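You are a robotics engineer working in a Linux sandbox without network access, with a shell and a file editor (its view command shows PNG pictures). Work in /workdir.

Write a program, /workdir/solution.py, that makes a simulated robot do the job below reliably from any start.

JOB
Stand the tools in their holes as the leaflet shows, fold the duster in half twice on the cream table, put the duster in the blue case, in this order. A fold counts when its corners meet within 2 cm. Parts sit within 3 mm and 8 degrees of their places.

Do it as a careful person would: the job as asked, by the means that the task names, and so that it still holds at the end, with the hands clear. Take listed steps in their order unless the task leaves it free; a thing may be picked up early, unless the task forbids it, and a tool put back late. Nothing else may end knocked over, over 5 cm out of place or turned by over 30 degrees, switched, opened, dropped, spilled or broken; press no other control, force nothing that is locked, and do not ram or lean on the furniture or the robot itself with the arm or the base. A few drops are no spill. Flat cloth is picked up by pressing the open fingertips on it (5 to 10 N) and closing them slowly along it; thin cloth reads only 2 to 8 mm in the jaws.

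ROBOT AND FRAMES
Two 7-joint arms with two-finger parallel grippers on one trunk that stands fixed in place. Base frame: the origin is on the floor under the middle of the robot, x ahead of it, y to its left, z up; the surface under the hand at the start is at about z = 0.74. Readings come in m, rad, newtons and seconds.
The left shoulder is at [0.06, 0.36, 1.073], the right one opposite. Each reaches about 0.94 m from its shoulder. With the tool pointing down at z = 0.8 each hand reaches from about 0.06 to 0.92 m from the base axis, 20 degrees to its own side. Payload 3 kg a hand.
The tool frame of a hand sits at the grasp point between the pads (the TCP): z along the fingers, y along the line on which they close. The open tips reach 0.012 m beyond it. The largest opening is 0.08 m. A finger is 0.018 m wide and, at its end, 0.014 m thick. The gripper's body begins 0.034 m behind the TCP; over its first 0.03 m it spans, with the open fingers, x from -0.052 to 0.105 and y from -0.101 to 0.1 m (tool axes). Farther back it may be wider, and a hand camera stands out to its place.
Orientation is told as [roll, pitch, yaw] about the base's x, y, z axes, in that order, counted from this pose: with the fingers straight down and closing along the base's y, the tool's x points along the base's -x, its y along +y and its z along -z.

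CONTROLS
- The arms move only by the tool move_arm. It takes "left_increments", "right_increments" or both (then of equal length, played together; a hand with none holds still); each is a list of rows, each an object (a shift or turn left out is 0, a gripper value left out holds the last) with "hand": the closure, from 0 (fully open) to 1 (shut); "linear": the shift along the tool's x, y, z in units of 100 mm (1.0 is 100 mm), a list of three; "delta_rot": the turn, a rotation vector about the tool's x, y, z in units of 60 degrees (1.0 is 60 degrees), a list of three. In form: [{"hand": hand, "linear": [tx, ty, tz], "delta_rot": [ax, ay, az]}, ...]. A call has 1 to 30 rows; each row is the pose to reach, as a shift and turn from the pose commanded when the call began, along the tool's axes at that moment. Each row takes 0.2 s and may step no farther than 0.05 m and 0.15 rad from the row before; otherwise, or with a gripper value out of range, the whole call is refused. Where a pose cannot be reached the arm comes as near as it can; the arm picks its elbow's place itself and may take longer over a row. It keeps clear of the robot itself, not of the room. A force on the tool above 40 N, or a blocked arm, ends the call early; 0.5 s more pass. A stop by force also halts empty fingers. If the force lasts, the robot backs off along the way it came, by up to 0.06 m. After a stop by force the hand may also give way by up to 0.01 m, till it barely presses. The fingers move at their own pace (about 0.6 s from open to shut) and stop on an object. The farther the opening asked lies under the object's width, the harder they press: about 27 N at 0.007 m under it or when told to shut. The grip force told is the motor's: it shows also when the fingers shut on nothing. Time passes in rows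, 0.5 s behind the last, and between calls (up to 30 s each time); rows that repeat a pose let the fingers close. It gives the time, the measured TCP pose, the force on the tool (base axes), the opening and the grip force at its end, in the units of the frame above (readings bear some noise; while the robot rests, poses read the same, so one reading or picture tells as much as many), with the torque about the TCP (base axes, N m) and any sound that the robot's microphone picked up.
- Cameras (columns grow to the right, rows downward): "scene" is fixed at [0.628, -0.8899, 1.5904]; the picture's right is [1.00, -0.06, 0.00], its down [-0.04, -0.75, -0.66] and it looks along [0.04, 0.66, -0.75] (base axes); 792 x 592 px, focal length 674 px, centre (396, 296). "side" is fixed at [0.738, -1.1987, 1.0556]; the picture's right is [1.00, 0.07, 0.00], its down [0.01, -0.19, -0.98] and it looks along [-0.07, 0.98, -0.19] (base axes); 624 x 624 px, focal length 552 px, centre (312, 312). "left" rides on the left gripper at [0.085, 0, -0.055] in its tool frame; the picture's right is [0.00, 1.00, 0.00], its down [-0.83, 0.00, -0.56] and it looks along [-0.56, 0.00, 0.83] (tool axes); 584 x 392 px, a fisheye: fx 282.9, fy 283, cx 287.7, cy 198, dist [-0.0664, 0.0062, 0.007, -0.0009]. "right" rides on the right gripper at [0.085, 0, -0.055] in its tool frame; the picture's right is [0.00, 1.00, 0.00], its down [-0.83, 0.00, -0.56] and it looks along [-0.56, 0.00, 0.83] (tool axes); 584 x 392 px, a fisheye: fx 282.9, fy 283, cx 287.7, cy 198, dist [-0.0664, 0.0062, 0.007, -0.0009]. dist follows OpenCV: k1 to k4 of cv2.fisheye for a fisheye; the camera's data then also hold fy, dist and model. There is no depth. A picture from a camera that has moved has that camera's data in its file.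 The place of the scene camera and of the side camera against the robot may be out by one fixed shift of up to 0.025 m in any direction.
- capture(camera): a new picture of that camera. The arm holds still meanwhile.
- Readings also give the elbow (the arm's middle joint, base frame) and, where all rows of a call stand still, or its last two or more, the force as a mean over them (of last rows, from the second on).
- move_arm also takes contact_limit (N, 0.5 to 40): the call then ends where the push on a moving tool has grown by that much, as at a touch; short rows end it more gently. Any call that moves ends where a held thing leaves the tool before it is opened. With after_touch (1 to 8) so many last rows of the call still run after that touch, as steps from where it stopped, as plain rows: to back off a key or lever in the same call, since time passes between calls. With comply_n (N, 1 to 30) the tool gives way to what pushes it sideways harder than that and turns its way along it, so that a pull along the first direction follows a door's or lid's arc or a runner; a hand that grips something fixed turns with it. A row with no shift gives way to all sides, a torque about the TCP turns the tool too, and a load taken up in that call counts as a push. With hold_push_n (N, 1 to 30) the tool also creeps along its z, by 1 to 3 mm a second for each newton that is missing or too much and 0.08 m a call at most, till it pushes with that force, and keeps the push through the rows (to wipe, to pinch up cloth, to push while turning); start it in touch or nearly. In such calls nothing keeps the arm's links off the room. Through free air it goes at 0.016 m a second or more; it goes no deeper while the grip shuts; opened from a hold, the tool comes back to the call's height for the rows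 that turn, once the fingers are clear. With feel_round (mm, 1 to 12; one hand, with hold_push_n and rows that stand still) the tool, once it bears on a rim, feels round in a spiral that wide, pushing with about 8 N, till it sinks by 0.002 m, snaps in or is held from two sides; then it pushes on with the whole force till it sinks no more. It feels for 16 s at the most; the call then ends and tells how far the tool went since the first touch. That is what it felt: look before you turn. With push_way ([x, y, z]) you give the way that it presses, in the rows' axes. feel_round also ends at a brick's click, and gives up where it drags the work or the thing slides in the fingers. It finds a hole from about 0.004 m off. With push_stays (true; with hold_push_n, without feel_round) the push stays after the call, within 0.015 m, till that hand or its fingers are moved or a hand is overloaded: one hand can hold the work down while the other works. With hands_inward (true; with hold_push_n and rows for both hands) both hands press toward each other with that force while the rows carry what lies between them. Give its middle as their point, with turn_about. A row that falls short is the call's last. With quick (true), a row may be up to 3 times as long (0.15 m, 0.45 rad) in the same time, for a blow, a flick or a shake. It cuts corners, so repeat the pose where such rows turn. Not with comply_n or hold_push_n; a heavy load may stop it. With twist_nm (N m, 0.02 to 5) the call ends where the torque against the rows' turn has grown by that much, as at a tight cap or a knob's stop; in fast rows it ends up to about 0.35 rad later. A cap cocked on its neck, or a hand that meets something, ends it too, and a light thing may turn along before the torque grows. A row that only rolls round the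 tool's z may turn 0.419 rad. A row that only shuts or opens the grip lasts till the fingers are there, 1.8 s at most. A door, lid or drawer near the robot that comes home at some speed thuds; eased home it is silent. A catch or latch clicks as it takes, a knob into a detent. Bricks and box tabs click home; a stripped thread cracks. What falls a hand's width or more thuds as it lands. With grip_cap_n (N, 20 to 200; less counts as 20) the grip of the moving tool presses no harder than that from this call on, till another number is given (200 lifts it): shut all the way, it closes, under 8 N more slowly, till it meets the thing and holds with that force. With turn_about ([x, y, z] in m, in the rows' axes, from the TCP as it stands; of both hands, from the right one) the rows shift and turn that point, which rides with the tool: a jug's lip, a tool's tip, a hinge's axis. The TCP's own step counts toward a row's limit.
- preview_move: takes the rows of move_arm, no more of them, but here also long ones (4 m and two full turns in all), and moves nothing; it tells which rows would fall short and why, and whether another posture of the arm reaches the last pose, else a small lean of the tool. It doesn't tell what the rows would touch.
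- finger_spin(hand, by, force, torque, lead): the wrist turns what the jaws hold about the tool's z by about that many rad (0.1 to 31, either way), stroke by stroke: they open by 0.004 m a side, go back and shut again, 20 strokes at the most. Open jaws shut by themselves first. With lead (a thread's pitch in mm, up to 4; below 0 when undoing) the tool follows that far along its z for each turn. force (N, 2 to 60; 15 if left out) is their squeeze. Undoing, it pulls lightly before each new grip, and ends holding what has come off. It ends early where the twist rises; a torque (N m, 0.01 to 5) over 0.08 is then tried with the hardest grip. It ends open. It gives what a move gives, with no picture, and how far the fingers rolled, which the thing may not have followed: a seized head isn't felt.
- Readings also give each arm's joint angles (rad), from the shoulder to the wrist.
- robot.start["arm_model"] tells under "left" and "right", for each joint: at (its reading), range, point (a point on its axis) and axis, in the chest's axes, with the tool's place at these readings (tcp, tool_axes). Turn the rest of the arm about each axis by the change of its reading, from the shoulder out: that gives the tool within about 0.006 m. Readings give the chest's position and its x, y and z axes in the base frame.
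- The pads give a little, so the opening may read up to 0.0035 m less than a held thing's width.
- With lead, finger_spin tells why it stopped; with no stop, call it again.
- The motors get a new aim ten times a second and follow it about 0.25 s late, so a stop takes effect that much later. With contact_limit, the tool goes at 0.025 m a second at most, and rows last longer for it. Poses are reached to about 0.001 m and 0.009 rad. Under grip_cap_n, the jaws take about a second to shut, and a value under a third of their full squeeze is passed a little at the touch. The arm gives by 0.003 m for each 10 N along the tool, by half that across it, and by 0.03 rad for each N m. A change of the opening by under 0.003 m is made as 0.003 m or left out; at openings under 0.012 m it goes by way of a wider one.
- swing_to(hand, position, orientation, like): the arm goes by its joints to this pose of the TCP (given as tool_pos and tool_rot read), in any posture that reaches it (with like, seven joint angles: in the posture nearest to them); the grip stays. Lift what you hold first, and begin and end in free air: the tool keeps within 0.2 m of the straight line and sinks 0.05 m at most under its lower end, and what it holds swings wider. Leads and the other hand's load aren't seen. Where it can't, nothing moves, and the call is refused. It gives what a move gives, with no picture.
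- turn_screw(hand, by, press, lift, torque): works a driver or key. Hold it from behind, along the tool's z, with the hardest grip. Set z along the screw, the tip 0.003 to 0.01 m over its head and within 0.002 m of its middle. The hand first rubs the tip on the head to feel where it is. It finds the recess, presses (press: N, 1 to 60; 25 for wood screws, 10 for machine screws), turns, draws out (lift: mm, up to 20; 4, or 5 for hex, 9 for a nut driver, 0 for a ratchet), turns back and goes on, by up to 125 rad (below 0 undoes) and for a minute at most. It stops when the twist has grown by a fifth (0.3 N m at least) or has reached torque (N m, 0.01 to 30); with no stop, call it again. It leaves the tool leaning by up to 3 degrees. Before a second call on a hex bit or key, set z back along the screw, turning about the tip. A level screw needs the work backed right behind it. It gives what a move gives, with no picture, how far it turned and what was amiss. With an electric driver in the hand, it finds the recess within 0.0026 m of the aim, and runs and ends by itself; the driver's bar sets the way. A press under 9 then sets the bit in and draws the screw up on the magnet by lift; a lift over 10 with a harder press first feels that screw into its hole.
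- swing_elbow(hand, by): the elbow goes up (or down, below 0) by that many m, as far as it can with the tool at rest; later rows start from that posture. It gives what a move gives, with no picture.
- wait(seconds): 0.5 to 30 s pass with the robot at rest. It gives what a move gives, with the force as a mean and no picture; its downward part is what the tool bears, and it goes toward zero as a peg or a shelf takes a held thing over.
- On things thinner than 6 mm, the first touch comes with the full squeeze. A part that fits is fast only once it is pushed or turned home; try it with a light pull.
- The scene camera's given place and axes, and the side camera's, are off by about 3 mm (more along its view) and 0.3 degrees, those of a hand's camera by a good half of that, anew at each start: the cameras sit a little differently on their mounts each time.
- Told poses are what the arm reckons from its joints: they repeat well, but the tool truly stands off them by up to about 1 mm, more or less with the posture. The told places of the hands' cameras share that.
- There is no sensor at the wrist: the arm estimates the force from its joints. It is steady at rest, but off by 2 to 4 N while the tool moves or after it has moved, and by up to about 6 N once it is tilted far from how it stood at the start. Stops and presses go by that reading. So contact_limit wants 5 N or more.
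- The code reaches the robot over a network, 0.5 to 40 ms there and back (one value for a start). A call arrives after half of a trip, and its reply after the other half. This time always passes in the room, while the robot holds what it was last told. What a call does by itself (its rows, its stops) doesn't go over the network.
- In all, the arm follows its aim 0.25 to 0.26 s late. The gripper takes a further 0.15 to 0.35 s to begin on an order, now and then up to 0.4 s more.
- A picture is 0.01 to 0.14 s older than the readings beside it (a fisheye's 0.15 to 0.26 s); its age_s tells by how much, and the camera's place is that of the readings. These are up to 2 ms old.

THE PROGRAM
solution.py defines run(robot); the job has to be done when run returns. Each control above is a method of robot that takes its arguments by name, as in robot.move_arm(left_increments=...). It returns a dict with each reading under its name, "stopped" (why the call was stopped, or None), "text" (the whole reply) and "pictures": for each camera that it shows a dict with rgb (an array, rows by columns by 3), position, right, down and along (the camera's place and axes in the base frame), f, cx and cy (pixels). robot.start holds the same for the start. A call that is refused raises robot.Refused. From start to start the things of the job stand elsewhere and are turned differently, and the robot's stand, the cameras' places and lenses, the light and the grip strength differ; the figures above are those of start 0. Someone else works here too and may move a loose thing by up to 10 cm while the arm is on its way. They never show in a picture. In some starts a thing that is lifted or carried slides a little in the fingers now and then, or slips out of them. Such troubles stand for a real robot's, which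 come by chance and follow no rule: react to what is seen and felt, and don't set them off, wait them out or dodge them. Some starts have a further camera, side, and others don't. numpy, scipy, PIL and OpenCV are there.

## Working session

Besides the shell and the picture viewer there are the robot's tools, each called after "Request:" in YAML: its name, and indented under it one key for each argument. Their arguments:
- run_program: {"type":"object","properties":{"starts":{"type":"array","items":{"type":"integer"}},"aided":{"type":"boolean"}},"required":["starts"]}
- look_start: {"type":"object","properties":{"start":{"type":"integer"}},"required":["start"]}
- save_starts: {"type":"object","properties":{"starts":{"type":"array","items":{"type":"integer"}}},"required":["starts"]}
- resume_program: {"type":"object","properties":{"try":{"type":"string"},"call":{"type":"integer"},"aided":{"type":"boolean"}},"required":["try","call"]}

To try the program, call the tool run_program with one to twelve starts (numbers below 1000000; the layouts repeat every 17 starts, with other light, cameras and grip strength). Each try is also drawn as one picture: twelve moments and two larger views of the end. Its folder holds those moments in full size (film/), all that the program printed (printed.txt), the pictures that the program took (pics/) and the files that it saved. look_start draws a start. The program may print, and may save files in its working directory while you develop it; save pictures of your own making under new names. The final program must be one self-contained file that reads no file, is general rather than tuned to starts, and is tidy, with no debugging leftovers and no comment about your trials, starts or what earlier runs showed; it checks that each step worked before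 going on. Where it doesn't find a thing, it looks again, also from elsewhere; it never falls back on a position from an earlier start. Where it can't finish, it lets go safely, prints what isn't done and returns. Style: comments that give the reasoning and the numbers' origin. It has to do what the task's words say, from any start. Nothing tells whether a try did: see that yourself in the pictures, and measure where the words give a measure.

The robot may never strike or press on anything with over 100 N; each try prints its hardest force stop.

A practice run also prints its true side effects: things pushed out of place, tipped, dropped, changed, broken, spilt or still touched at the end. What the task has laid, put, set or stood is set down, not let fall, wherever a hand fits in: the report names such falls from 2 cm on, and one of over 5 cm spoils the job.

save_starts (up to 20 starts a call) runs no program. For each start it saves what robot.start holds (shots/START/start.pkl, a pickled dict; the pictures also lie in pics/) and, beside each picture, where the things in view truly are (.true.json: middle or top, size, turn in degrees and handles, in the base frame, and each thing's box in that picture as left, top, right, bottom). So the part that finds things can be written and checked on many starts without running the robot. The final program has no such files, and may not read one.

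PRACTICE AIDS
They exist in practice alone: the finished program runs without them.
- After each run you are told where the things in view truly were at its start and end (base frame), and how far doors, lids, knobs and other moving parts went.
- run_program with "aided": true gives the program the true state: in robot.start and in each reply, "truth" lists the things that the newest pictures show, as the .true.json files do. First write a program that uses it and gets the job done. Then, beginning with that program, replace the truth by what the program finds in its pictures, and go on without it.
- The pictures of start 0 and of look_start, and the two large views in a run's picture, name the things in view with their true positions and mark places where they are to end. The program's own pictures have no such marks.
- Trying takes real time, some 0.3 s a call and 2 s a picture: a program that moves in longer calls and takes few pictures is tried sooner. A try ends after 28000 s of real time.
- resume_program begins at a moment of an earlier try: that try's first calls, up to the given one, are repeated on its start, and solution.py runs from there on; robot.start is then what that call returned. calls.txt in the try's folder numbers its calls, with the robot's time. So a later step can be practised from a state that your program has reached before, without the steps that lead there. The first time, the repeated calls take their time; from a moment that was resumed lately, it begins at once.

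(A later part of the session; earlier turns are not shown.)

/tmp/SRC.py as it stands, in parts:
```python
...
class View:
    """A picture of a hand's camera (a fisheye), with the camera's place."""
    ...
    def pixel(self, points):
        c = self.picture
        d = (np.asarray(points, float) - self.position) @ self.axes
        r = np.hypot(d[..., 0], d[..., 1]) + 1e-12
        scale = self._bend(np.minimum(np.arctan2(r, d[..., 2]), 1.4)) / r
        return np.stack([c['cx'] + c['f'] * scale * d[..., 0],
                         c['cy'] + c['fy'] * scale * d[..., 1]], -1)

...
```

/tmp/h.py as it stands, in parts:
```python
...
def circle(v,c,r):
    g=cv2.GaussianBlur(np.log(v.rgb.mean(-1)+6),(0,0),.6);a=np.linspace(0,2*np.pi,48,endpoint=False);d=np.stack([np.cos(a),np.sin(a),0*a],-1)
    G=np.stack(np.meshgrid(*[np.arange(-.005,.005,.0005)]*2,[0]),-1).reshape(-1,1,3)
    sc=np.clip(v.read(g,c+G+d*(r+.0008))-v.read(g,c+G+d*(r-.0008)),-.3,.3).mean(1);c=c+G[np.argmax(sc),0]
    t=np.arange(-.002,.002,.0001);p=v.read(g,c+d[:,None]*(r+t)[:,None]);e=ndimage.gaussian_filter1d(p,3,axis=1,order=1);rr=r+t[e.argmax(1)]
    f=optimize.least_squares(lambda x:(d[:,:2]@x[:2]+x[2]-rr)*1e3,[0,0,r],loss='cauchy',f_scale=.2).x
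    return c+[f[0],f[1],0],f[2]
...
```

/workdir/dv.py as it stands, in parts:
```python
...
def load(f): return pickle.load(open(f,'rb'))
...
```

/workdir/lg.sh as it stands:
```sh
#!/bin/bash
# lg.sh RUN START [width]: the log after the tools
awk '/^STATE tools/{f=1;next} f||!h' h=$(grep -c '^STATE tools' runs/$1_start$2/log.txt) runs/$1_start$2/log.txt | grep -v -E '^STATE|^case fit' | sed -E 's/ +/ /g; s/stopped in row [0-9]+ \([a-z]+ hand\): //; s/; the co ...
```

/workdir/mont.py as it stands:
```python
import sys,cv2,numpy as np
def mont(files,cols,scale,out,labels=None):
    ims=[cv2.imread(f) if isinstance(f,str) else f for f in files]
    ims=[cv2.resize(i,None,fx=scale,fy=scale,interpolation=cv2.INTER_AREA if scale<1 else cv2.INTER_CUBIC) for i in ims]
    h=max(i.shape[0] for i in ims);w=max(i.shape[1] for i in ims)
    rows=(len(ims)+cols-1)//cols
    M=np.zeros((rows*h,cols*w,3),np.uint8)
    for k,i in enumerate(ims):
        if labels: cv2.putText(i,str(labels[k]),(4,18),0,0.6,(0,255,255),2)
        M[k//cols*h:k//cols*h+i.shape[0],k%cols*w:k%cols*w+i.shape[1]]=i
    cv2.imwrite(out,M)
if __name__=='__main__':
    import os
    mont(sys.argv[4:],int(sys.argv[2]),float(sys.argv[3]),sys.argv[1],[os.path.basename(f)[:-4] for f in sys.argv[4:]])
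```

```bash
cd /workdir; cat src/40_bench.py src/60_case.py dev/m8.py dev/m10.py dev/state.py
```

```text
# ----------------------------------------------------------------------------
# The workplace: both arms and what is known of the table and the case
# ----------------------------------------------------------------------------

TRAVEL_Z = 0.90     # with the TCP here, an empty hand clears the tallest tool (top at 0.83)
WALL_V = 0.635      # the table is this deep and stands against the wall
# The box that the task gives for the hand is mostly air. Its parts as pictures show them, in
# the tool frame, as (lowest x, highest x, half width, z at which each begins): the palm, its
# thicker back, a small box behind it and the camera.
HAND_PARTS = ((-0.025, 0.025, 0.101, -0.034), (-0.034, 0.034, 0.101, -0.058),
              (-0.054, 0.0, 0.035, -0.04), (0.0, 0.104, 0.02, -0.036))
HULL = np.vstack([[(x, y, z) for *xs, half, front in HAND_PARTS for x in np.linspace(*xs, 3)
                   for y in np.linspace(-half, half, 7) for z in (front, -0.07, -0.10)],
                  *(0.06 * ring(12) - back * UP for back in (0.15, 0.2, 0.25))])     # the wrist


class Bench:
    def __init__(self, robot):
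        self.robot = robot
        self.left, self.right = Arm(robot, 'left'), Arm(robot, 'right')
        self.left.other, self.right.other = self.right, self.left
        self.left.note(robot.start)
        self.mount = {'left': np.zeros(6), 'right': np.zeros(6)}
        self.tint = {'left': None, 'right': None}
        self.table = self.case = self.leaflet = None

    def view(self, arm):
        picture = arm.picture()
        view = View(picture, arm.width, self.mount[arm.side], self.tint[arm.side])
        self.tint[arm.side] = view.tint
        return view

    def room(self, p, R):
        """The hand's distance from the tall things: the leaflet and the wall."""
        if self.leaflet is None:
            return 1.0
        points = p + HULL @ R.T
        return min(self.leaflet.distance(points).min(), WALL_V - self.table.uv(points)[:, 1].max())

    def travel(self, arm, p, R, opening=None, over=TRAVEL_Z):
        """Up, across and down, so that the hand passes over everything on the table.
        If it would brush the leaflet or the wall, it does its turning further in front."""
        z = max(over, min(arm.p[2], p[2]))
        up = [to(at(arm.p, z))] if arm.p[2] < z - 0.01 else []
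        down = [to(at(p, z), R, opening)] if p[2] < z - 0.01 else []
        routes = [up + down + [to(p, R, opening)]]
        if self.leaflet is not None:
            front = self.table.point(0.12, 0.25, z)
            routes.append(up + [to(front), to(front, R)] + down + [to(p, R, opening)])
        routes = [[to(q, arm.leant(q, S), w) for q, S, w in arm.plan(goals, 0.045)] for goals in routes]
        try:
            arm.go(*max(routes, key=lambda goals: min(0.005, *(self.room(*goal[:2]) for goal in goals))), step=0.046)
        except Setback:
            if arm.stopped:
                raise
            # The arm picks its elbow's place itself and may have wound itself up.
            arm.swing(at(p, z + 0.05), R)
            arm.go(to(p, R, opening))

    def look(self, camera, yaw, lean=-18.0):
        """A view with the right hand's camera at the given place. At a lean of -18 it
        looks nearly straight down, with the fingers out of the picture's middle."""
        arm, R = self.right, pose(yaw, lean)
        for _ in range(3):
            R = arm.leant(camera - R @ HAND_CAMERA, pose(yaw, lean))
        self.travel(arm, camera - R @ HAND_CAMERA, R)
        return self.view(arm)

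    def park_left(self):
        """In front of its own shoulder, out of the other arm's way and its pictures."""
        arm = self.left
        arm.go(to(at(arm.p, max(arm.p[2], 1.0))), to(arm.shoulder + [0.36, -0.06, 0.06], pose(-10)))

    def survey(self):
        """Finds the table's corner from high over the space that both arms reach."""
        self.park_left()
        for camera in ([0.44, -0.22, 1.25], [0.50, -0.10, 1.20], [0.40, -0.34, 1.30]):
            self.tint['right'] = None
            view = self.look(np.array(camera), 45)
            rough = find_table(view)
            self.table = rough and fit_table([view], rough)
            if self.table:
                return view
        raise Setback('the table was not found')

    def find_case(self, view=None):
        """Looks for the case all over the table, then measures it from over its middle."""
        table = self.table
        for u, v in ((0.25, 0.10), (0.40, 0.05), (0.10, 0.05)):
            view = view or self.look(table.point(u, v, 1.2), table.yaw + 90)
            case, score = find_case(view, table.grid((-0.1, 0.8), (-0.1, 0.7), 0.004), np.arange(0, 360, 4))
            log('case', case.centre, case.yaw, score)  #DEV
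            if score > 0.5 and self.measure_case(case):
                return
            view = None
        raise Setback('the blue case was not found')

    def measure_case(self, case):
        yaw = self.right.bearing(case.centre) + 20
        case, contrast = fit_case(self.look(at(case.centre, 1.02), yaw), case)
        log('case fit', case.centre, '%.1f %.2f' % (case.yaw, contrast), TRUTH.get('blue case', {}).get('centre'), TRUTH.get('blue case', {}).get('yaw'))  #DEV
        if contrast > 0.55:
            self.case = case
        return contrast > 0.55

    def calibrate(self):
        """The holes leave 1 mm of play, less than the camera's mounting error; seen
        with the hand turned three ways they give that error."""
        arm, sightings = self.right, []
        middle = self.case.holes().mean(0)
        yaws = sorted((self.case.yaw + 90 * k for k in range(4)), key=lambda a: arm.wrist_turn(a, middle))
        for yaw in [a for a in yaws if arm.yaw_free(a, middle)][:3]:
            view = self.look(at(middle, 0.95), yaw)
            holes = find_holes(view, self.case, list(range(len(TOOLS))))
            if len(holes) >= 4:
                sightings.append((view, holes))
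        if len(sightings) < 3:
            raise Setback('the holes of the case did not show')
        self.mount['right'], self.case = calibrate(sightings, self.case)


# ----------------------------------------------------------------------------
# Sliding the case. It stands on the only part of the table that both arms reach,
# so it is slid aside for the folding and afterwards back to where it stood.
# ----------------------------------------------------------------------------

WALL_GRIP_Z = RIM_Z - 0.001     # 13 mm of the wall lie between the pads
WALL_OPENING = 0.02
# Places on the walls' middle line, far enough from the strip for the palm to miss the
# tools, and the yaw against the case's at which the fingers close across the wall.
WALL_GRIPS = ([(x, -0.1175, 0) for x in (0.0, -0.06, 0.06)]
              + [(x, y, 90) for x in (-0.0935, 0.0935) for y in (-0.03, -0.085)])


def case_route(case, goal, turning_place, long_way=False):
    """Places of the case on its way, 15 mm or 5 degrees apart. It turns only where there is room."""
    spin = wrap(goal.yaw - case.yaw)
    spin -= 360 * np.sign(spin) * long_way
    stops = [np.r_[case.centre[:2], case.yaw], np.r_[goal.centre[:2], case.yaw + spin]]
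    if abs(spin) > 20:
        stops[1:1] = np.r_[turning_place[:2], case.yaw], np.r_[turning_place[:2], case.yaw + spin]
    route = [case]
    for a, b in zip(stops, stops[1:]):
        count = 1 + int(max(span(a, b) / 0.015, abs(b[2] - a[2]) / 5))
        route += [Case(*x) for x in np.linspace(a, b, count + 1)[1:]]
    return route


def plan_slide(bench, goal, free=lambda p: 0.0):
    """The hand's poses for the wall grip that takes the case farthest towards the goal.
    free(p) is a bonus for grips with nothing beside the wall."""
    arm, case, best = bench.right, bench.case, (-9.0, None)
    ways = (False, True) if abs(wrap(goal.yaw - case.yaw)) > 150 else (False,)
    for route in (case_route(case, goal, bench.table.point(0.41, 0.15), way) for way in ways):
        for (x, y, across), flip, lean in itertools.product(WALL_GRIPS, (0, 180), (0, 15, -15, 30, -30)):
            poses = [(c.point(x, y, WALL_GRIP_Z), pose(c.yaw + across + flip, lean)) for c in route]
            if hand_clearance(*poses[0], WALL_OPENING, case.standing()) < 0.008:
                continue
            wrist = np.unwrap([arm.wrist_turn(split(R)[1], p) for p, R in poses], period=360)
            fine = [arm.reaches(p, R) and -100 <= w <= 190 and bench.room(p, R) > 0.01
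                    for (p, R), w in zip(poses, wrist)]
            count = (fine + [False]).index(False)
            worth = count / len(poses) - 0.002 * abs(lean) - 0.1 * np.hypot(x, y) + free(poses[0][0])
            if count > 1 and worth > best[0]:
                best = worth, poses[:count]
                dev = x, y, flip, lean, count, len(poses)  #DEV
    if best[1] is None:
        raise Setback('no wall of the case can be reached')
    log('slide plan', dev)  #DEV
    return best[1]


def slide_case(bench, goal, free=lambda p: 0.0):
    """Slides the case by one of its walls until a picture shows it at the goal."""
    arm = bench.right
    for _ in range(6):
        if span(bench.case.centre, goal.centre) < 0.012 and abs(wrap(bench.case.yaw - goal.yaw)) < 6:
            return
        poses = plan_slide(bench, goal, free)
        p, R = poses[0]
        bench.travel(arm, at(p, RIM_Z + 0.025), R, WALL_OPENING)
        if arm.attempt(to(p, R, rows=8), contact_limit=6):
            arm.attempt(to(opening=0.0), to())
            log('wall', arm.width, arm.force)  #DEV
            if 0.002 < arm.width < 0.009:       # the wall is 4 to 5 mm thick
                wall = arm.width
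                arm.attempt(*(to(p, R) for p, R in poses[1:]), to())
                # The case lags in a turn and pries the fingers (0.018 m wide) apart, which tells by how much.
                lag = np.degrees(np.arcsin(np.clip((arm.width - wall) / 0.018, 0, 0.4)))
                turned = wrap(split(poses[-1][1])[1] - split(poses[max(-len(poses), -12)][1])[1])
                if lag > 4 and abs(turned) > 4:
                    arm.attempt(to(R=turn(UP, np.sign(turned) * lag) @ arm.R, rows=4), to())
                log('lag', lag, turned)  #DEV
                log('slid', arm.width, arm.force, arm.p - poses[-1][0])  #DEV
        # The case has moved with the hand as far as that got.
        reached = min(poses, key=lambda q: span(q[0], arm.p) + 0.002 * angle_between(q[1], arm.R))
        spin = split(reached[1])[1] - split(poses[0][1])[1]
        centre = reached[0] + turn(UP, spin) @ (bench.case.centre - poses[0][0])
        arm.attempt(to(opening=WALL_OPENING), to(), to(arm.p + 0.03 * UP, rows=2))
        if not bench.measure_case(Case(*centre[:2], bench.case.yaw + spin)):
            bench.find_case()
        log('case at', bench.table.uv(bench.case.centre), wrap(bench.case.yaw - bench.table.yaw), 'expected', bench.table.uv(centre), '%.0f s' % arm.time)  #DEV
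    raise Setback('the case could not be slid to its place')

def corners(D):
    C=np.array(TRUTH['duster']['own_corners']);return np.c_[D.table.uv(C),C[:,2]-TABLE_Z]
def result(D,tag,o):
    C=corners(D);m,s=o.box();d=np.linalg.norm(C[:,None]-C,axis=2)*1000
    log('RESULT',tag,'p%d'%dev_note.n,'t %.0f'%D.right.time,np.round(C*1000).astype(int).tolist(),'box',np.round(m*1000),np.round(s*1000),'fill %.2f'%(o.area/s.prod()),'d',np.sort(d[np.triu_indices(4,1)]).round().tolist())
    return s
def run(robot):
    b,D,tag=start(robot)
    if tag=='tools': D.make_room();mark(b,'room',D.home)
    while b.right.time<1200:
        try:
            log('ROUND %.0f'%b.right.time)
            if not D.spread_and_fold(): continue
            mark(b,'fold1',D.home)
            o=D.look(0.13,0.18,1.02);s=result(D,'fold1',o)
            if not(0.27<s[0]<0.32 and 0.13<s[1]<0.175): continue
            D.fold_again(o);mark(b,'fold2',D.home)
            o=D.look(0.07,0.18,0.98,0.748);s=result(D,'fold2',o)
            if s.max()>0.18: continue
            D.put_away(o)
            o=D.look(*D.table.uv(b.case.point(0,INSIDE_Y)),1.0,0.752);result(D,'case',o)
            slide_case(b,D.home)
            o=D.look(*D.table.uv(b.case.point(0,INSIDE_Y)),1.0,0.752);result(D,'home',o)
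            return
        except Setback as e:
            log('SETBACK',e)
            if 'not found' in str(e): return
            try: D.recover()
            except Setback as e: log('SETBACK2',e)
def corners(D):
    C=np.array(TRUTH['duster']['own_corners']);return np.c_[D.table.uv(C),C[:,2]-TABLE_Z]
def result(D,tag,o):
    C=corners(D);m,s=o.box();d=np.linalg.norm(C[:,None]-C,axis=2)*1000
    log('RESULT',tag,'p%d'%dev_note.n,'t %.0f'%D.right.time,np.round(C*1000).astype(int).tolist(),'box',np.round(m*1000),np.round(s*1000),'fill %.2f'%(o.area/s.prod()),'d',np.sort(d[np.triu_indices(4,1)]).round().tolist())
def run(robot):
    b,D,tag=start(robot);L,R,tb=D.left,D.right,D.table
    for a in (L,R): D.step_aside(a)
    o=D.look(0.13,0.18,1.02);D.fold_again(o)
    o=D.look(0.07,0.18,0.98,0.748);result(D,'fold2',o)
    D.put_away(o)
    o=D.look(*D.table.uv(b.case.point(0,INSIDE_Y)),1.0,0.752);result(D,'case',o)

STATE=None
def mark(b,tag,home=None):
    c=lambda x:x and [float(x.centre[0]),float(x.centre[1]),float(x.yaw)]
    t=lambda x:[float(x.corner[0]),float(x.corner[1]),float(x.yaw)]
    b.right.wait(0.5)
    log('STATE',tag,repr(dict(time=float(b.right.time),table=t(b.table),leaflet=b.leaflet and t(b.leaflet.frame),case=c(b.case),home=c(home),mount=b.mount['right'].round(5).tolist(),
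        tint={k:None if v is None else [float(x) for x in v] for k,v in b.tint.items()})))
def start(robot):
    b=Bench(robot)
    if STATE:
        S=STATE;b.table=Table(S['table'][:2],S['table'][2]);b.leaflet=S['leaflet'] and Leaflet(S['leaflet'][:2],S['leaflet'][2]);b.case=Case(*S['case'])
        b.mount['right']=np.array(S['mount']);b.tint={k:None if v is None else np.array(v,np.float32) for k,v in S['tint'].items()}
        D=DusterStep(b)
        if S['home']: D.home=Case(*S['home'])
        return b,D,S['tag']
    v=b.survey();b.find_case(v);b.calibrate();ToolStep(b).run();D=DusterStep(b);mark(b,'tools',D.home);return b,D,'tools'
```

```bash
cd /workdir; for s in 85 86 88 89 92 93 99; do echo "== $s"; ./lg.sh 044 $s 400 | grep -E 'RESULT|lower|far end|scoop|tow|SETBACK|Lframe' | cut -c1-260; done
```

```text
== 85
SETBACK the right hand does not hold the duster
Lframe [0.0017 0.0066] 0.004519705016200248
[874 p48] lower [array([-0.0266, 0.111 ]), array([0.2677, 0.0987])] [[-24, 112, -4], [271, 95, 1], [285, 250, 123], [1, 249, 110]] w 0.0023 0.0020 elb 1.33 1.31
RESULT fold1 p49 t 892 [[-24, 110, -3], [271, 95, 1], [266, 99, 15], [-19, 114, 4]] box [127. 171.] [317. 150.] fill 0.90 d [9.0, 16.0, 286.0, 290.0, 291.0, 295.0]
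[898 p49] scoop 0.17080000000000017 [[-24, 110, -3], [271, 95, 1], [266, 99, 15], [-19, 114, 4]] w 0.0799 0.0040 elb 1.40 1.32
[904 p50] far end 0.10500000000000019 0.10100000000000019 -0.15 -0.028999999999999946 [[-79, 125, 77], [105, 102, 1], [101, 106, 13], [-50, 122, 91]] w 0.0799 0.0036 elb 1.40 1.36
RESULT fold2 p51 t 915 [[90, 95, 27], [105, 102, 1], [101, 104, 7], [98, 100, 21]] box [ 47. 170.] [124. 154.] fill 0.93 d [8.0, 11.0, 15.0, 21.0, 24.0, 31.0]
[926 p51] scoop 0.17200000000000024 [[90, 95, 27], [105, 102, 1], [101, 104, 7], [98, 100, 21]] w 0.0799 0.0056 elb 1.40 1.31
[928 p52] tow [[85, 102, 28], [104, 102, 1], [98, 106, 10], [92, 107, 21]] w 0.0799 0.0056 elb 1.40 1.31
[949 p53] towed [[395, 189, 22], [327, 142, 20], [336, 166, 37], [392, 173, 15]] w 0.0799 0.0030 elb 1.40 1.17
RESULT case p54 t 956 [[395, 190, 22], [327, 143, 24], [339, 166, 41], [390, 174, 14]] box [416. 126.] [188. 141.] fill 0.77 d [19.0, 31.0, 59.0, 64.0, 72.0, 83.0]
SETBACK the case could not be slid to its place
SETBACK the right hand does not hold the duster
== 86
Lframe [-0.002 0.0037] -0.2639567908230589
[611 p43] lower [array([0.0015, 0.1096]), array([0.2959, 0.1169])] [[294, 116, 1], [277, 250, 112], [-2, 249, 112], [4, 110, 1]] w 0.0019 0.0019 elb 1.35 1.30
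Lframe [-0.0027 0.0036] -0.24059404161933884
[625 p45] lower [array([-0.018, 0.112]), array([0.282 , 0.1187])] [[279, 119, 1], [263, 250, 112], [-17, 250, 112], [-12, 112, -1]] w 0.0019 0.0019 elb 1.35 1.30
RESULT fold1 p46 t 646 [[280, 118, 1], [265, 119, 4], [-11, 124, -1], [-11, 112, -3]] box [133. 184.] [308. 150.] fill 0.92 d [12.0, 15.0, 276.0, 277.0, 291.0, 291.0]
[652 p46] scoop 0.16900000000000018 [[280, 118, 1], [265, 119, 4], [-11, 124, -1], [-11, 112, -3]] w 0.0800 0.0031 elb 1.40 1.30
[659 p47] far end 0.10900000000000017 0.10500000000000015 -0.15 -0.006999999999999921 [[110, 108, 1], [92, 110, 3], [-55, 113, 84], [-55, 115, 77]] w 0.0800 0.0028 elb 1.40 1.35
RESULT fold2 p48 t 670 [[110, 108, 1], [93, 110, 2], [110, 94, 22], [103, 107, 23]] box [ 49. 174.] [144. 157.] fill 0.92 d [15.0, 16.0, 23.0, 23.0, 25.0, 30.0]
[681 p48] scoop 0.1720000000000002 [[110, 108, 1], [93, 110, 2], [110, 94, 22], [103, 107, 23]] w 0.0800 0.0071 elb 1.40 1.30
[682 p49] tow [[110, 108, 1], [93, 110, 3], [107, 96, 21], [96, 110, 22]] w 0.0800 0.0071 elb 1.40 1.30
[704 p50] towed [[382, 188, 5], [399, 188, 6], [392, 203, 23], [405, 191, 21]] w 0.0800 0.0037 elb 1.40 1.19
RESULT case p51 t 711 [[383, 188, 5], [400, 188, 6], [393, 203, 22], [405, 191, 21]] box [458. 128.] [146. 158.] fill 0.91 d [16.0, 17.0, 17.0, 23.0, 25.0, 27.0]
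RESULT home p53 t 736 [[252, 234, 5], [249, 217, 6], [264, 220, 22], [250, 212, 21]] box [176. 176.] [156. 148.] fill 0.89 d [16.0, 17.0, 17.0, 22.0, 26.0, 28.0]
== 88
Lframe [0.0026 0.0028] 0.3475933445905568
[561 p41] lower [array([0.0069, 0.0832]), array([0.3004, 0.1134])] [[8, 100, 12], [302, 113, 1], [288, 250, 114], [9, 249, 120]] w 0.0025 0.0022 elb 1.37 1.35
Lframe [0.003 0.0026] 0.4725219788337185
[577 p43] lower [array([-0.011, 0.085]), array([0.2838, 0.1111])] [[-9, 97, 10], [287, 111, 1], [269, 251, 114], [-9, 249, 120]] w 0.0025 0.0022 elb 1.35 1.35
Lframe [0.0026 0.0032] 0.4029909456467564
[591 p45] lower [array([-0.0175, 0.0846]), array([0.2804, 0.1114])] [[-14, 96, 8], [282, 111, 1], [264, 250, 114], [-15, 249, 119]] w 0.0025 0.0022 elb 1.25 1.35
RESULT fold1 p46 t 616 [[-14, 93, -3], [282, 111, 1], [276, 109, 14], [-3, 87, 10]] box [129. 170.] [309. 156.] fill 0.92 d [15.0, 18.0, 279.0, 286.0, 291.0, 297.0]
[622 p46] scoop 0.14300000000000018 [[-14, 93, -3], [282, 111, 1], [276, 109, 14], [-3, 87, 10]] w 0.0796 0.0034 elb 1.37 1.34
[628 p47] far end 0.10500000000000019 0.08700000000000019 -0.15 -0.02099999999999993 [[-30, 101, 72], [108, 90, 1], [99, 85, 12], [-10, 103, 65]] w 0.0796 0.0029 elb 1.37 1.37
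RESULT fold2 p48 t 638 [[86, 105, 16], [108, 90, 1], [99, 85, 9], [96, 93, 16]] box [ 48. 158.] [123. 147.] fill 0.93 d [11.0, 13.0, 15.0, 19.0, 24.0, 30.0]
[650 p48] scoop 0.15800000000000022 [[86, 105, 16], [108, 90, 1], [99, 85, 9], [96, 93, 16]] w 0.0796 0.0000 elb 1.37 1.32
SETBACK the right hand does not hold the duster
Lframe [0.0031 0.0031] 0.34085859038140853
[1243 p66] lower [array([-0.0228, 0.1035]), array([0.2666, 0.0963])] [[-12, 105, -10], [11, 249, 112], [286, 250, 121], [259, 108, 10]] w 0.0025 0.0022 elb 1.37 1.36
Lframe [0.0028 0.0031] 0.3199880636863668
[1257 p68] lower [array([-0.0171, 0.1009]), array([0.2747, 0.0966])] [[-8, 104, -6], [18, 249, 112], [293, 250, 121], [267, 107, 10]] w 0.0025 0.0022 elb 1.35 1.35
RESULT fold1 p69 t 1281 [[-8, 103, -4], [-3, 113, 0], [275, 98, 14], [267, 107, 9]] box [139. 167.] [316. 150.] fill 0.92 d [12.0, 13.0, 270.0, 275.0, 279.0, 284.0]
[1287 p69] scoop 0.1570000000000002 [[-8, 103, -4], [-3, 113, 0], [275, 98, 14], [267, 107, 9]] w 0.0799 0.0027 elb 1.37 1.30
[1293 p70] far end 0.11900000000000019 0.09700000000000018 -0.15 -0.016999999999999946 [[-39, 104, 63], [-28, 116, 67], [115, 103, 15], [107, 112, 9]] w 0.0799 0.0025 elb 1.37 1.38
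RESULT fold2 p71 t 1304 [[100, 109, 25], [100, 119, 19], [115, 104, 16], [107, 112, 9]] box [ 50. 169.] [150. 144.] fill 0.91 d [12.0, 14.0, 14.0, 18.0, 19.0, 22.0]
[1316 p71] scoop 0.17200000000000026 [[100, 109, 25], [100, 119, 19], [115, 104, 16], [107, 112, 9]] w 0.0799 0.0083 elb 1.37 1.30
[1317 p72] tow [[97, 114, 24], [97, 124, 18], [115, 105, 14], [106, 113, 8]] w 0.0799 0.0083 elb 1.37 1.30
[1339 p73] towed [[400, 198, 22], [399, 181, 21], [376, 197, 28], [360, 189, 35]] w 0.0799 0.0065 elb 1.37 1.24
RESULT case p74 t 1345 [[401, 197, 21], [401, 179, 19], [375, 194, 25], [362, 184, 32]] box [429. 134.] [173. 152.] fill 0.80 d [18.0, 18.0, 27.0, 31.0, 41.0, 43.0]
SETBACK the case could not be slid to its place
== 89
Lframe [-0.0027 0.005 ] -0.23584015284560422
[667 p42] lower [array([0.0018, 0.1055]), array([0.293 , 0.1165])] [[0, 104, 1], [5, 249, 110], [286, 251, 113], [296, 111, 1]] w 0.0023 0.0028 elb 1.33 1.35
Lframe [-0.0025 0.0041] -0.22193521006207817
[682 p44] lower [array([-0.0162, 0.11 ]), array([0.281 , 0.1178])] [[-13, 110, -3], [-7, 250, 109], [275, 251, 113], [282, 112, 1]] w 0.0023 0.0028 elb 1.29 1.35
RESULT fold1 p45 t 703 [[-12, 109, -6], [-3, 112, 1], [274, 119, 8], [282, 112, 1]] box [132. 179.] [310. 152.] fill 0.94 d [11.0, 13.0, 277.0, 286.0, 286.0, 294.0]
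[710 p45] scoop 0.16300000000000023 [[-12, 109, -6], [-3, 112, 1], [274, 119, 8], [282, 112, 1]] w 0.0800 0.0032 elb 1.39 1.33
[716 p46] far end 0.1070000000000002 0.09500000000000021 -0.15 -0.02021999999999995 [[-55, 116, 80], [-22, 115, 69], [98, 105, 5], [108, 98, 1]] w 0.0800 0.0028 elb 1.39 1.34
RESULT fold2 p47 t 727 [[89, 107, 36], [88, 103, 27], [100, 105, 4], [108, 96, 1]] box [ 50. 168.] [122. 149.] fill 0.95 d [10.0, 12.0, 26.0, 34.0, 34.0, 41.0]
[739 p47] scoop 0.16600000000000026 [[89, 107, 36], [88, 103, 27], [100, 105, 4], [108, 96, 1]] w 0.0800 0.0071 elb 1.39 1.28
[740 p48] tow [[81, 113, 36], [82, 106, 27], [94, 107, 4], [103, 100, 1]] w 0.0800 0.0071 elb 1.39 1.28
[761 p49] towed [[410, 181, 28], [410, 184, 20], [399, 193, 7], [390, 192, 5]] w 0.0800 0.0046 elb 1.39 1.20
RESULT case p50 t 768 [[410, 184, 27], [410, 184, 20], [398, 193, 6], [391, 193, 5]] box [452. 121.] [118. 152.] fill 0.95 d [7.0, 8.0, 21.0, 26.0, 26.0, 31.0]
RESULT home p52 t 787 [[121, 183, 27], [122, 183, 20], [111, 192, 6], [103, 192, 5]] box [159. 115.] [119. 156.] fill 0.93 d [7.0, 9.0, 20.0, 25.0, 26.0, 30.0]
== 92
SETBACK the left hand does not hold the duster
Lframe [-0.0044 0.0063] 0.017435422872623008
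[561 p45] lower [array([0.0203, 0.0882]), array([0.3154, 0.106 ])] [[1, 251, 111], [279, 250, 113], [311, 111, 1], [21, 89, 1]] w 0.0016 0.0027 elb 1.36 1.29
Lframe [-0.0049 0.006 ] 0.05444053625490852
[575 p47] lower [array([-0.0062, 0.0848]), array([0.291 , 0.1028])] [[-27, 251, 112], [250, 250, 112], [288, 109, 2], [-3, 86, 1]] w 0.0016 0.0027 elb 1.36 1.30
Lframe [-0.0055 0.0071] 0.07823009517473167
[589 p49] lower [array([-0.02 , 0.0837]), array([0.2799, 0.1034])] [[-39, 251, 112], [238, 250, 113], [277, 109, 2], [-13, 87, -6]] w 0.0016 0.0027 elb 1.21 1.30
RESULT fold1 p50 t 610 [[-12, 87, 4], [266, 113, 5], [276, 108, 1], [-13, 87, -6]] box [130. 168.] [306. 153.] fill 0.93 d [10.0, 11.0, 279.0, 281.0, 289.0, 290.0]
[617 p50] scoop 0.14100000000000015 [[-12, 87, 4], [266, 113, 5], [276, 108, 1], [-13, 87, -6]] w 0.0797 0.0027 elb 1.39 1.29
[623 p51] far end 0.10700000000000018 0.08700000000000019 -0.15 -0.01699999999999995 [[-16, 91, 79], [92, 93, 5], [103, 88, 1], [-71, 106, 72]] w 0.0797 0.0027 elb 1.39 1.34
RESULT fold2 p52 t 633 [[117, 94, 14], [94, 94, 3], [103, 88, 1], [38, 130, 8]] box [ 51. 160.] [136. 150.] fill 0.93 d [10.0, 20.0, 25.0, 68.0, 78.0, 88.0]
[645 p52] scoop 0.15400000000000022 [[117, 94, 14], [94, 94, 3], [103, 88, 1], [38, 130, 8]] w 0.0797 0.0000 elb 1.39 1.28
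SETBACK the right hand does not hold the duster
Lframe [-0.004 0.0062] 0.07931169392045234
[1007 p62] lower [array([0.0055, 0.104 ]), array([0.2942, 0.1001])] [[294, 108, 1], [11, 113, 14], [4, 250, 112], [283, 250, 111]] w 0.0027 0.0027 elb 1.36 1.29
Lframe [-0.005 0.007] 0.08455849652359859
[1022 p64] lower [array([-0.013 , 0.1073]), array([0.2813, 0.1027])] [[281, 109, 1], [-2, 118, 14], [-9, 249, 113], [269, 250, 111]] w 0.0027 0.0027 elb 1.36 1.29
RESULT fold1 p65 t 1043 [[282, 108, 1], [-8, 108, 8], [-6, 115, 5], [275, 112, 3]] box [133. 174.] [314. 149.] fill 0.92 d [7.0, 8.0, 281.0, 284.0, 288.0, 290.0]
[1050 p65] scoop 0.16500000000000015 [[282, 108, 1], [-8, 108, 8], [-6, 115, 5], [275, 112, 3]] w 0.0797 0.0024 elb 1.40 1.29
[1056 p66] far end 0.11900000000000016 0.10100000000000017 -0.15 -0.012999999999999925 [[121, 103, 1], [-30, 117, 60], [-33, 101, 70], [114, 109, 3]] w 0.0797 0.0024 elb 1.40 1.33
RESULT fold2 p67 t 1066 [[121, 103, 1], [110, 100, 10], [111, 88, 17], [117, 99, 1]] box [ 54. 168.] [145. 157.] fill 0.93 d [6.0, 11.0, 14.0, 14.0, 20.0, 24.0]
[1077 p67] scoop 0.16800000000000023 [[121, 103, 1], [110, 100, 10], [111, 88, 17], [117, 99, 1]] w 0.0797 0.0073 elb 1.40 1.27
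[1078 p68] tow [[117, 105, 1], [100, 101, 9], [103, 88, 14], [112, 100, 1]] w 0.0797 0.0073 elb 1.40 1.27
[1100 p69] towed [[386, 192, 5], [405, 196, 11], [400, 210, 14], [393, 197, 7]] w 0.0797 0.0046 elb 1.40 1.19
RESULT case p70 t 1106 [[386, 192, 5], [404, 197, 11], [400, 210, 14], [393, 197, 7]] box [458. 126.] [142. 157.] fill 0.91 d [8.0, 12.0, 14.0, 17.0, 19.0, 25.0]
RESULT home p72 t 1131 [[199, 190, 5], [203, 171, 11], [217, 176, 14], [204, 183, 7]] box [134. 118.] [157. 144.] fill 0.89 d [8.0, 13.0, 15.0, 17.0, 20.0, 25.0]
== 93
Lframe [0. 0.0004] 0.39259359668093197
[545 p42] lower [array([0.0197, 0.0967]), array([0.3101, 0.1049])] [[-1, 250, 110], [17, 90, 1], [313, 104, 2], [284, 250, 111]] w 0.0017 0.0028 elb 1.37 1.35
Lframe [ 0.0001 -0.0002] 0.3655319641658039
[561 p44] lower [array([-0.003 , 0.0963]), array([0.289 , 0.1047])] [[-25, 250, 110], [-4, 89, 0], [292, 104, 3], [259, 251, 111]] w 0.0017 0.0028 elb 1.34 1.36
Lframe [ 0.0002 -0.0007] 0.3771988694774677
[575 p46] lower [array([-0.0197, 0.0919]), array([0.2788, 0.1045])] [[-35, 250, 110], [-14, 90, -6], [281, 103, 3], [250, 250, 111]] w 0.0017 0.0028 elb 1.25 1.35
RESULT fold1 p47 t 598 [[-10, 95, 3], [-12, 89, -8], [280, 101, 1], [272, 112, 5]] box [127. 167.] [319. 151.] fill 0.92 d [13.0, 15.0, 283.0, 285.0, 291.0, 293.0]
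[604 p47] scoop 0.14700000000000016 [[-10, 95, 3], [-12, 89, -8], [280, 101, 1], [272, 112, 5]] w 0.0797 0.0085 elb 1.37 1.34
[610 p48] far end 0.10300000000000019 0.08500000000000016 -0.15 -0.016999999999999908 [[-30, 92, 75], [-70, 118, 73], [104, 85, 1], [93, 95, 4]] w 0.0797 0.0029 elb 1.37 1.37
RESULT fold2 p49 t 621 [[114, 103, 13], [97, 105, 25], [104, 85, 1], [94, 95, 2]] box [ 49. 158.] [127. 148.] fill 0.92 d [14.0, 20.0, 23.0, 24.0, 25.0, 32.0]
[633 p49] scoop 0.16200000000000023 [[114, 103, 13], [97, 105, 25], [104, 85, 1], [94, 95, 2]] w 0.0797 0.0044 elb 1.37 1.31
[634 p50] tow [[99, 103, 18], [84, 103, 25], [104, 85, 1], [92, 93, 4]] w 0.0797 0.0044 elb 1.37 1.31
[656 p51] towed [[405, 156, 15], [408, 158, 30], [360, 184, 31], [364, 172, 30]] w 0.0797 0.0026 elb 1.37 1.19
RESULT case p52 t 663 [[400, 160, 11], [402, 162, 25], [361, 183, 32], [363, 172, 31]] box [441. 123.] [162. 156.] fill 0.69 d [11.0, 14.0, 41.0, 44.0, 47.0, 50.0]
RESULT home p57 t 721 [[265, 143, 12], [262, 142, 28], [303, 138, 33], [302, 149, 35]] box [213. 168.] [156. 150.] fill 0.73 d [12.0, 16.0, 41.0, 42.0, 44.0, 44.0]
== 99
SETBACK the right hand cannot get at the duster
Lframe [0.004 0.0032] 0.08572619084415578
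[496 p42] lower [array([-0.0331, 0.1269]), array([0.2623, 0.0907])] [[267, 94, 5], [285, 250, 126], [7, 250, 120], [-23, 124, -13]] w 0.0021 0.0018 elb 1.35 1.28
Lframe [0.0044 0.0025] 0.08156660657920867
[510 p44] lower [array([-0.0214, 0.1202]), array([0.2724, 0.0927])] [[277, 95, 5], [294, 250, 126], [15, 250, 118], [-17, 121, 0]] w 0.0021 0.0018 elb 1.34 1.27
RESULT fold1 p45 t 530 [[278, 95, 4], [268, 92, 10], [-14, 125, 9], [-14, 121, -8]] box [135. 177.] [312. 153.] fill 0.92 d [12.0, 18.0, 284.0, 284.0, 294.0, 294.0]
[536 p45] scoop 0.1690000000000002 [[278, 95, 4], [268, 92, 10], [-14, 125, 9], [-14, 121, -8]] w 0.0800 0.0021 elb 1.40 1.29
[542 p46] far end 0.11300000000000014 0.08700000000000013 -0.15 -0.01499999999999993 [[194, 151, 5], [96, 79, 3], [-56, 122, 76], [-13, 98, -51]] w 0.0800 0.0018 elb 1.40 1.33
RESULT fold2 p47 t 554 [[194, 150, 5], [94, 79, 3], [-34, 137, -182], [-3, 95, -52]] box [ 86. 157.] [198. 151.] fill 0.73 d [113.0, 123.0, 140.0, 212.0, 232.0, 295.0]
Lframe [0.0043 0.0029] 0.06121456160148142
[879 p55] lower [array([0.0152, 0.0887]), array([0.3088, 0.1085])] [[309, 109, 1], [18, 92, 8], [0, 249, 111], [287, 250, 113]] w 0.0014 0.0030 elb 1.34 1.28
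Lframe [0.0044 0.0028] 0.06121074962083384
[893 p57] lower [array([-0.007 , 0.0867]), array([0.2889, 0.1096])] [[289, 110, 1], [-4, 90, 7], [-22, 249, 110], [263, 250, 112]] w 0.0014 0.0030 elb 1.29 1.28
Lframe [0. 0.] 0.0
[908 p59] lower [array([-0.0089, 0.0847]), array([0.284, 0.11 ])] [[285, 112, 1], [-10, 86, 5], [-31, 255, 107], [253, 250, 113]] w 0.0014 0.0030 elb 1.29 1.28
Lframe [0.0043 0.0031] 0.003003116153472263
[1033 p63] lower [array([-0.0038, 0.1128]), array([0.2953, 0.1099])] [[298, 112, 1], [2, 113, 2], [-1, 249, 111], [282, 244, 102]] w 0.0023 0.0023 elb 1.34 1.27
Lframe [0.0039 0.0028] 0.040174386679659335
[1049 p65] lower [array([-0.017 , 0.1131]), array([0.2835, 0.109 ])] [[285, 110, 1], [-13, 113, 0], [-15, 250, 110], [269, 246, 102]] w 0.0023 0.0023 elb 1.28 1.28
Lframe [0.0037 0.0033] 0.03384383054260098
[1064 p67] lower [array([-0.0268, 0.1141]), array([0.2782, 0.1123])] [[278, 112, 1], [-18, 116, -3], [-20, 250, 110], [263, 247, 101]] w 0.0023 0.0023 elb 1.25 1.28
RESULT fold1 p68 t 1085 [[279, 111, 1], [-19, 115, -3], [-18, 118, 1], [261, 129, 2]] box [128. 178.] [314. 150.] fill 0.92 d [5.0, 25.0, 279.0, 280.0, 296.0, 298.0]
[1092 p68] scoop 0.17100000000000018 [[279, 111, 1], [-19, 115, -3], [-18, 118, 1], [261, 129, 2]] w 0.0800 0.0018 elb 1.40 1.29
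[1098 p69] far end 0.11900000000000019 0.09700000000000018 -0.15 -0.02499999999999994 [[190, 145, 1], [-27, 108, -84], [-23, 108, 72], [120, 101, 1]] w 0.0800 0.0018 elb 1.40 1.31
RESULT fold2 p70 t 1108 [[190, 145, 1], [-30, 89, -53], [97, 91, 20], [124, 101, 1]] box [ 71. 163.] [218. 156.] fill 0.76 d [34.0, 80.0, 109.0, 147.0, 164.0, 234.0]
SETBACK the right arm did not get where it should
```

```bash
cd /workdir; cat cm.py cz.py pz.py dv.py rs.py ed.py
```

```text
"""cm.py RUN_start REGEX [first] [count]: crops of the table at the picture before each matching log line -> v/a.png"""
from dv import *
import re
ims=[];lab=[];first=int(sys.argv[3]) if len(sys.argv)>3 else 0;count=int(sys.argv[4]) if len(sys.argv)>4 else 12
for run in sys.argv[1].split(','):
  L=open(f'runs/{run}/log.txt').read().split('\n');S=eval([l for l in L if l.startswith('STATE')][0].split(' ',2)[2]);tb=Table(S['table'][:2],S['table'][2]);n=0;out=[]
  for l in L:
    m=re.match(r'\[\d+ p(\d+)\]',l)
    if m: n=int(m[1])
    if re.search(sys.argv[2],l): out.append((n,l))
  for n,l in out[first:first+count]:
    pic,T,p,R=load(f'runs/{run}/p{n:03d}.pkl');v=View(pic,0.08,np.array(S['mount']));res=0.0016;lo=np.array([-0.04,-0.02])
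    im=np.clip(v.read(v.rgb,tb.grid((lo[0],0.38),(lo[1],0.42),res,0.745)),0,255).astype(np.uint8).transpose(1,0,2)[::-1,:,::-1].copy()
    P=lambda q:(int((q[0]-lo[0])/res),int(im.shape[0]-(q[1]-lo[1])/res))
    for j,c in enumerate(T.get('duster',{}).get('own_corners',[])): cv2.circle(im,P(tb.uv(v.on_plane(v.pixel(c),0.745))),3,[(0,0,255),(255,0,0),(0,160,0),(255,0,255)][j],-1)
    m=re.search(r'(pinch (\w)\w+|grab|kite) \[ *(\S+) +([^ \]]+) *\] *(\S*)',l);t=str(n)
    if m:
        cv2.drawMarker(im,P((float(m[3]),float(m[4]))),(0,0,0),0,10);w=re.search(r'w (\S+) (\S+)',l)
        t+=' '+(m[2] or m[1][0])+' '+(w[1 if m[2]=='l' else 2][3:] if w else m[5][:5])
    ims.append(im);lab.append(t)
mont(ims,7,0.95,'v/a.png',lab)
"""cz.py RUN_start P... : orthographic crops round the duster with true corners -> v/a.png"""
from dv import *
run=sys.argv[1];src=sys.argv[2];L=[l for l in open(f'runs/{src}/log.txt') if l.startswith('STATE')][0];S=eval(L.split(' ',2)[2]);tb=Table(S['table'][:2],S['table'][2])
ims=[];lab=[]
for a in sys.argv[3:]:
    n,*o=a.split(':');pic,T,p,R=load(f'runs/{run}/p{int(n):03d}.pkl');C=np.array(T['duster']['own_corners']);right=not(o and 'L' in o[0])
    v=View(pic,0.08,np.array(S['mount']) if right else np.zeros(6));k=o and [int(c) for c in o[0] if c.isdigit()] or [0,1,2,3]
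    uv=tb.uv(C);lo=uv[k].min(0)-0.05;hi=uv[k].max(0)+0.05;half=max((hi-lo).max()/2,float(o[1]) if len(o)>1 else 0);m=(lo+hi)/2
    if len(o)>1: m=tb.uv(T['duster']['centre'])
    res=half*2/400;z=C[k,2].mean();G=tb.grid((m[0]-half,m[0]+half),(m[1]-half,m[1]+half),res,z)
    im=np.clip(v.read(v.rgb,G),0,255).astype(np.uint8).transpose(1,0,2)[::-1,:,::-1].copy()
    for j in range(4):
        q=(tb.uv(v.on_plane(v.pixel(C[j]),z))-m+half)/res;cv2.circle(im,(int(q[0]),int(im.shape[0]-q[1])),2,[(0,0,255),(255,0,0),(0,160,0),(255,0,255)][j],-1)
    ims.append(im);lab.append(a)
mont(ims,4,1,'v/a.png',lab)
"""pz.py RUN n...: raw hand pictures -> v/a.png"""
from dv import *
run=sys.argv[1];ims=[load(f'runs/{run}/p{int(n):03d}.pkl')[0]['rgb'][...,::-1].copy() for n in sys.argv[2:]]
mont(ims,3,0.85,'v/a.png',sys.argv[2:])
"""offline access to the sources"""
import os,glob,pickle,sys,numpy as np,cv2
os.chdir('/workdir');_src=''.join(open(f).read() for f in sorted(glob.glob('src/*.py'))).replace("open('log.txt', 'w')","sys.stdout")
exec(compile(_src,'SRC','exec'));open('/tmp/SRC.py','w').write(_src)
from mont import mont
def load(f): return pickle.load(open(f,'rb'))
S22=(17,18,19,20,21,22,24,25,29,31)
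def pics(s,run='022'): return [load(f) for f in sorted(glob.glob(f'runs/{run}_start{s}/p[0-9]*.pkl'))]
NAMES=('oiler','drill chuck','brass arbor','chip brush','marking crayon','tommy bar')
"""rs.py TRY TAG MAIN [n]: builds solution.py to resume at the n-th STATE TAG of TRY; prints the call"""
import sys,re,os
tr,tag,main=sys.argv[1:4];n=int(sys.argv[4]) if len(sys.argv)>4 else 0
S=eval([l.split(' ',2)[2] for l in open(f'runs/{tr}/log.txt') if l.startswith(f'STATE {tag} ')][n]);S['tag']=tag
os.system(f'./build.sh {main}');s=open('solution.py').read().replace('STATE=None','STATE='+repr(S));open('solution.py','w').write(s)
print([l[:60] for l in open(f'runs/{tr}/calls.txt') if 'wait' in l and any(abs(float(x)-S['time'])<0.06 for x in re.findall(r'\d+\.\d+',l[:40]))],S['time'])
def sub(f,a,b):
    f='/workdir/'+f;s=open(f).read();assert s.count(a)==1,(f,a,s.count(a));open(f,'w').write(s.replace(a,b))
def between(f,a,b,new):
    """replace from the start of a up to (not including) b; b None = end of file"""
    f='/workdir/'+f;s=open(f).read();assert s.count(a)==1,(f,a,s.count(a));i=s.index(a);j=len(s) if b is None else s.index(b,i+1);open(f,'w').write(s[:i]+new+s[j:])
```

```bash
cd /workdir; cat > /tmp/a.py <<'E'
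from dv import *
ims=[];lab=[]
for s,ns in ((85,(49,50,51)),(86,(46,47,48)),(89,(45,46,47)),(93,(47,48,49))):
    for n in ns:
        pic,T,p,R=load(f'runs/044_start{s}/p{n:03d}.pkl');v=View(pic,0.08);im=pic['rgb'][...,::-1].copy()
        for j,c in enumerate(T['duster']['own_corners']):
            cv2.circle(im,tuple(int(x) for x in v.pixel(c)),2,[(0,0,255),(255,0,0),(0,160,0),(255,0,255)][j],-1)
        ims.append(im);lab.append(f'{s} {n}')
mont(ims,3,1,'v/a.png',lab)
E
python - < /tmp/a.py
```

```text
(no output)
```

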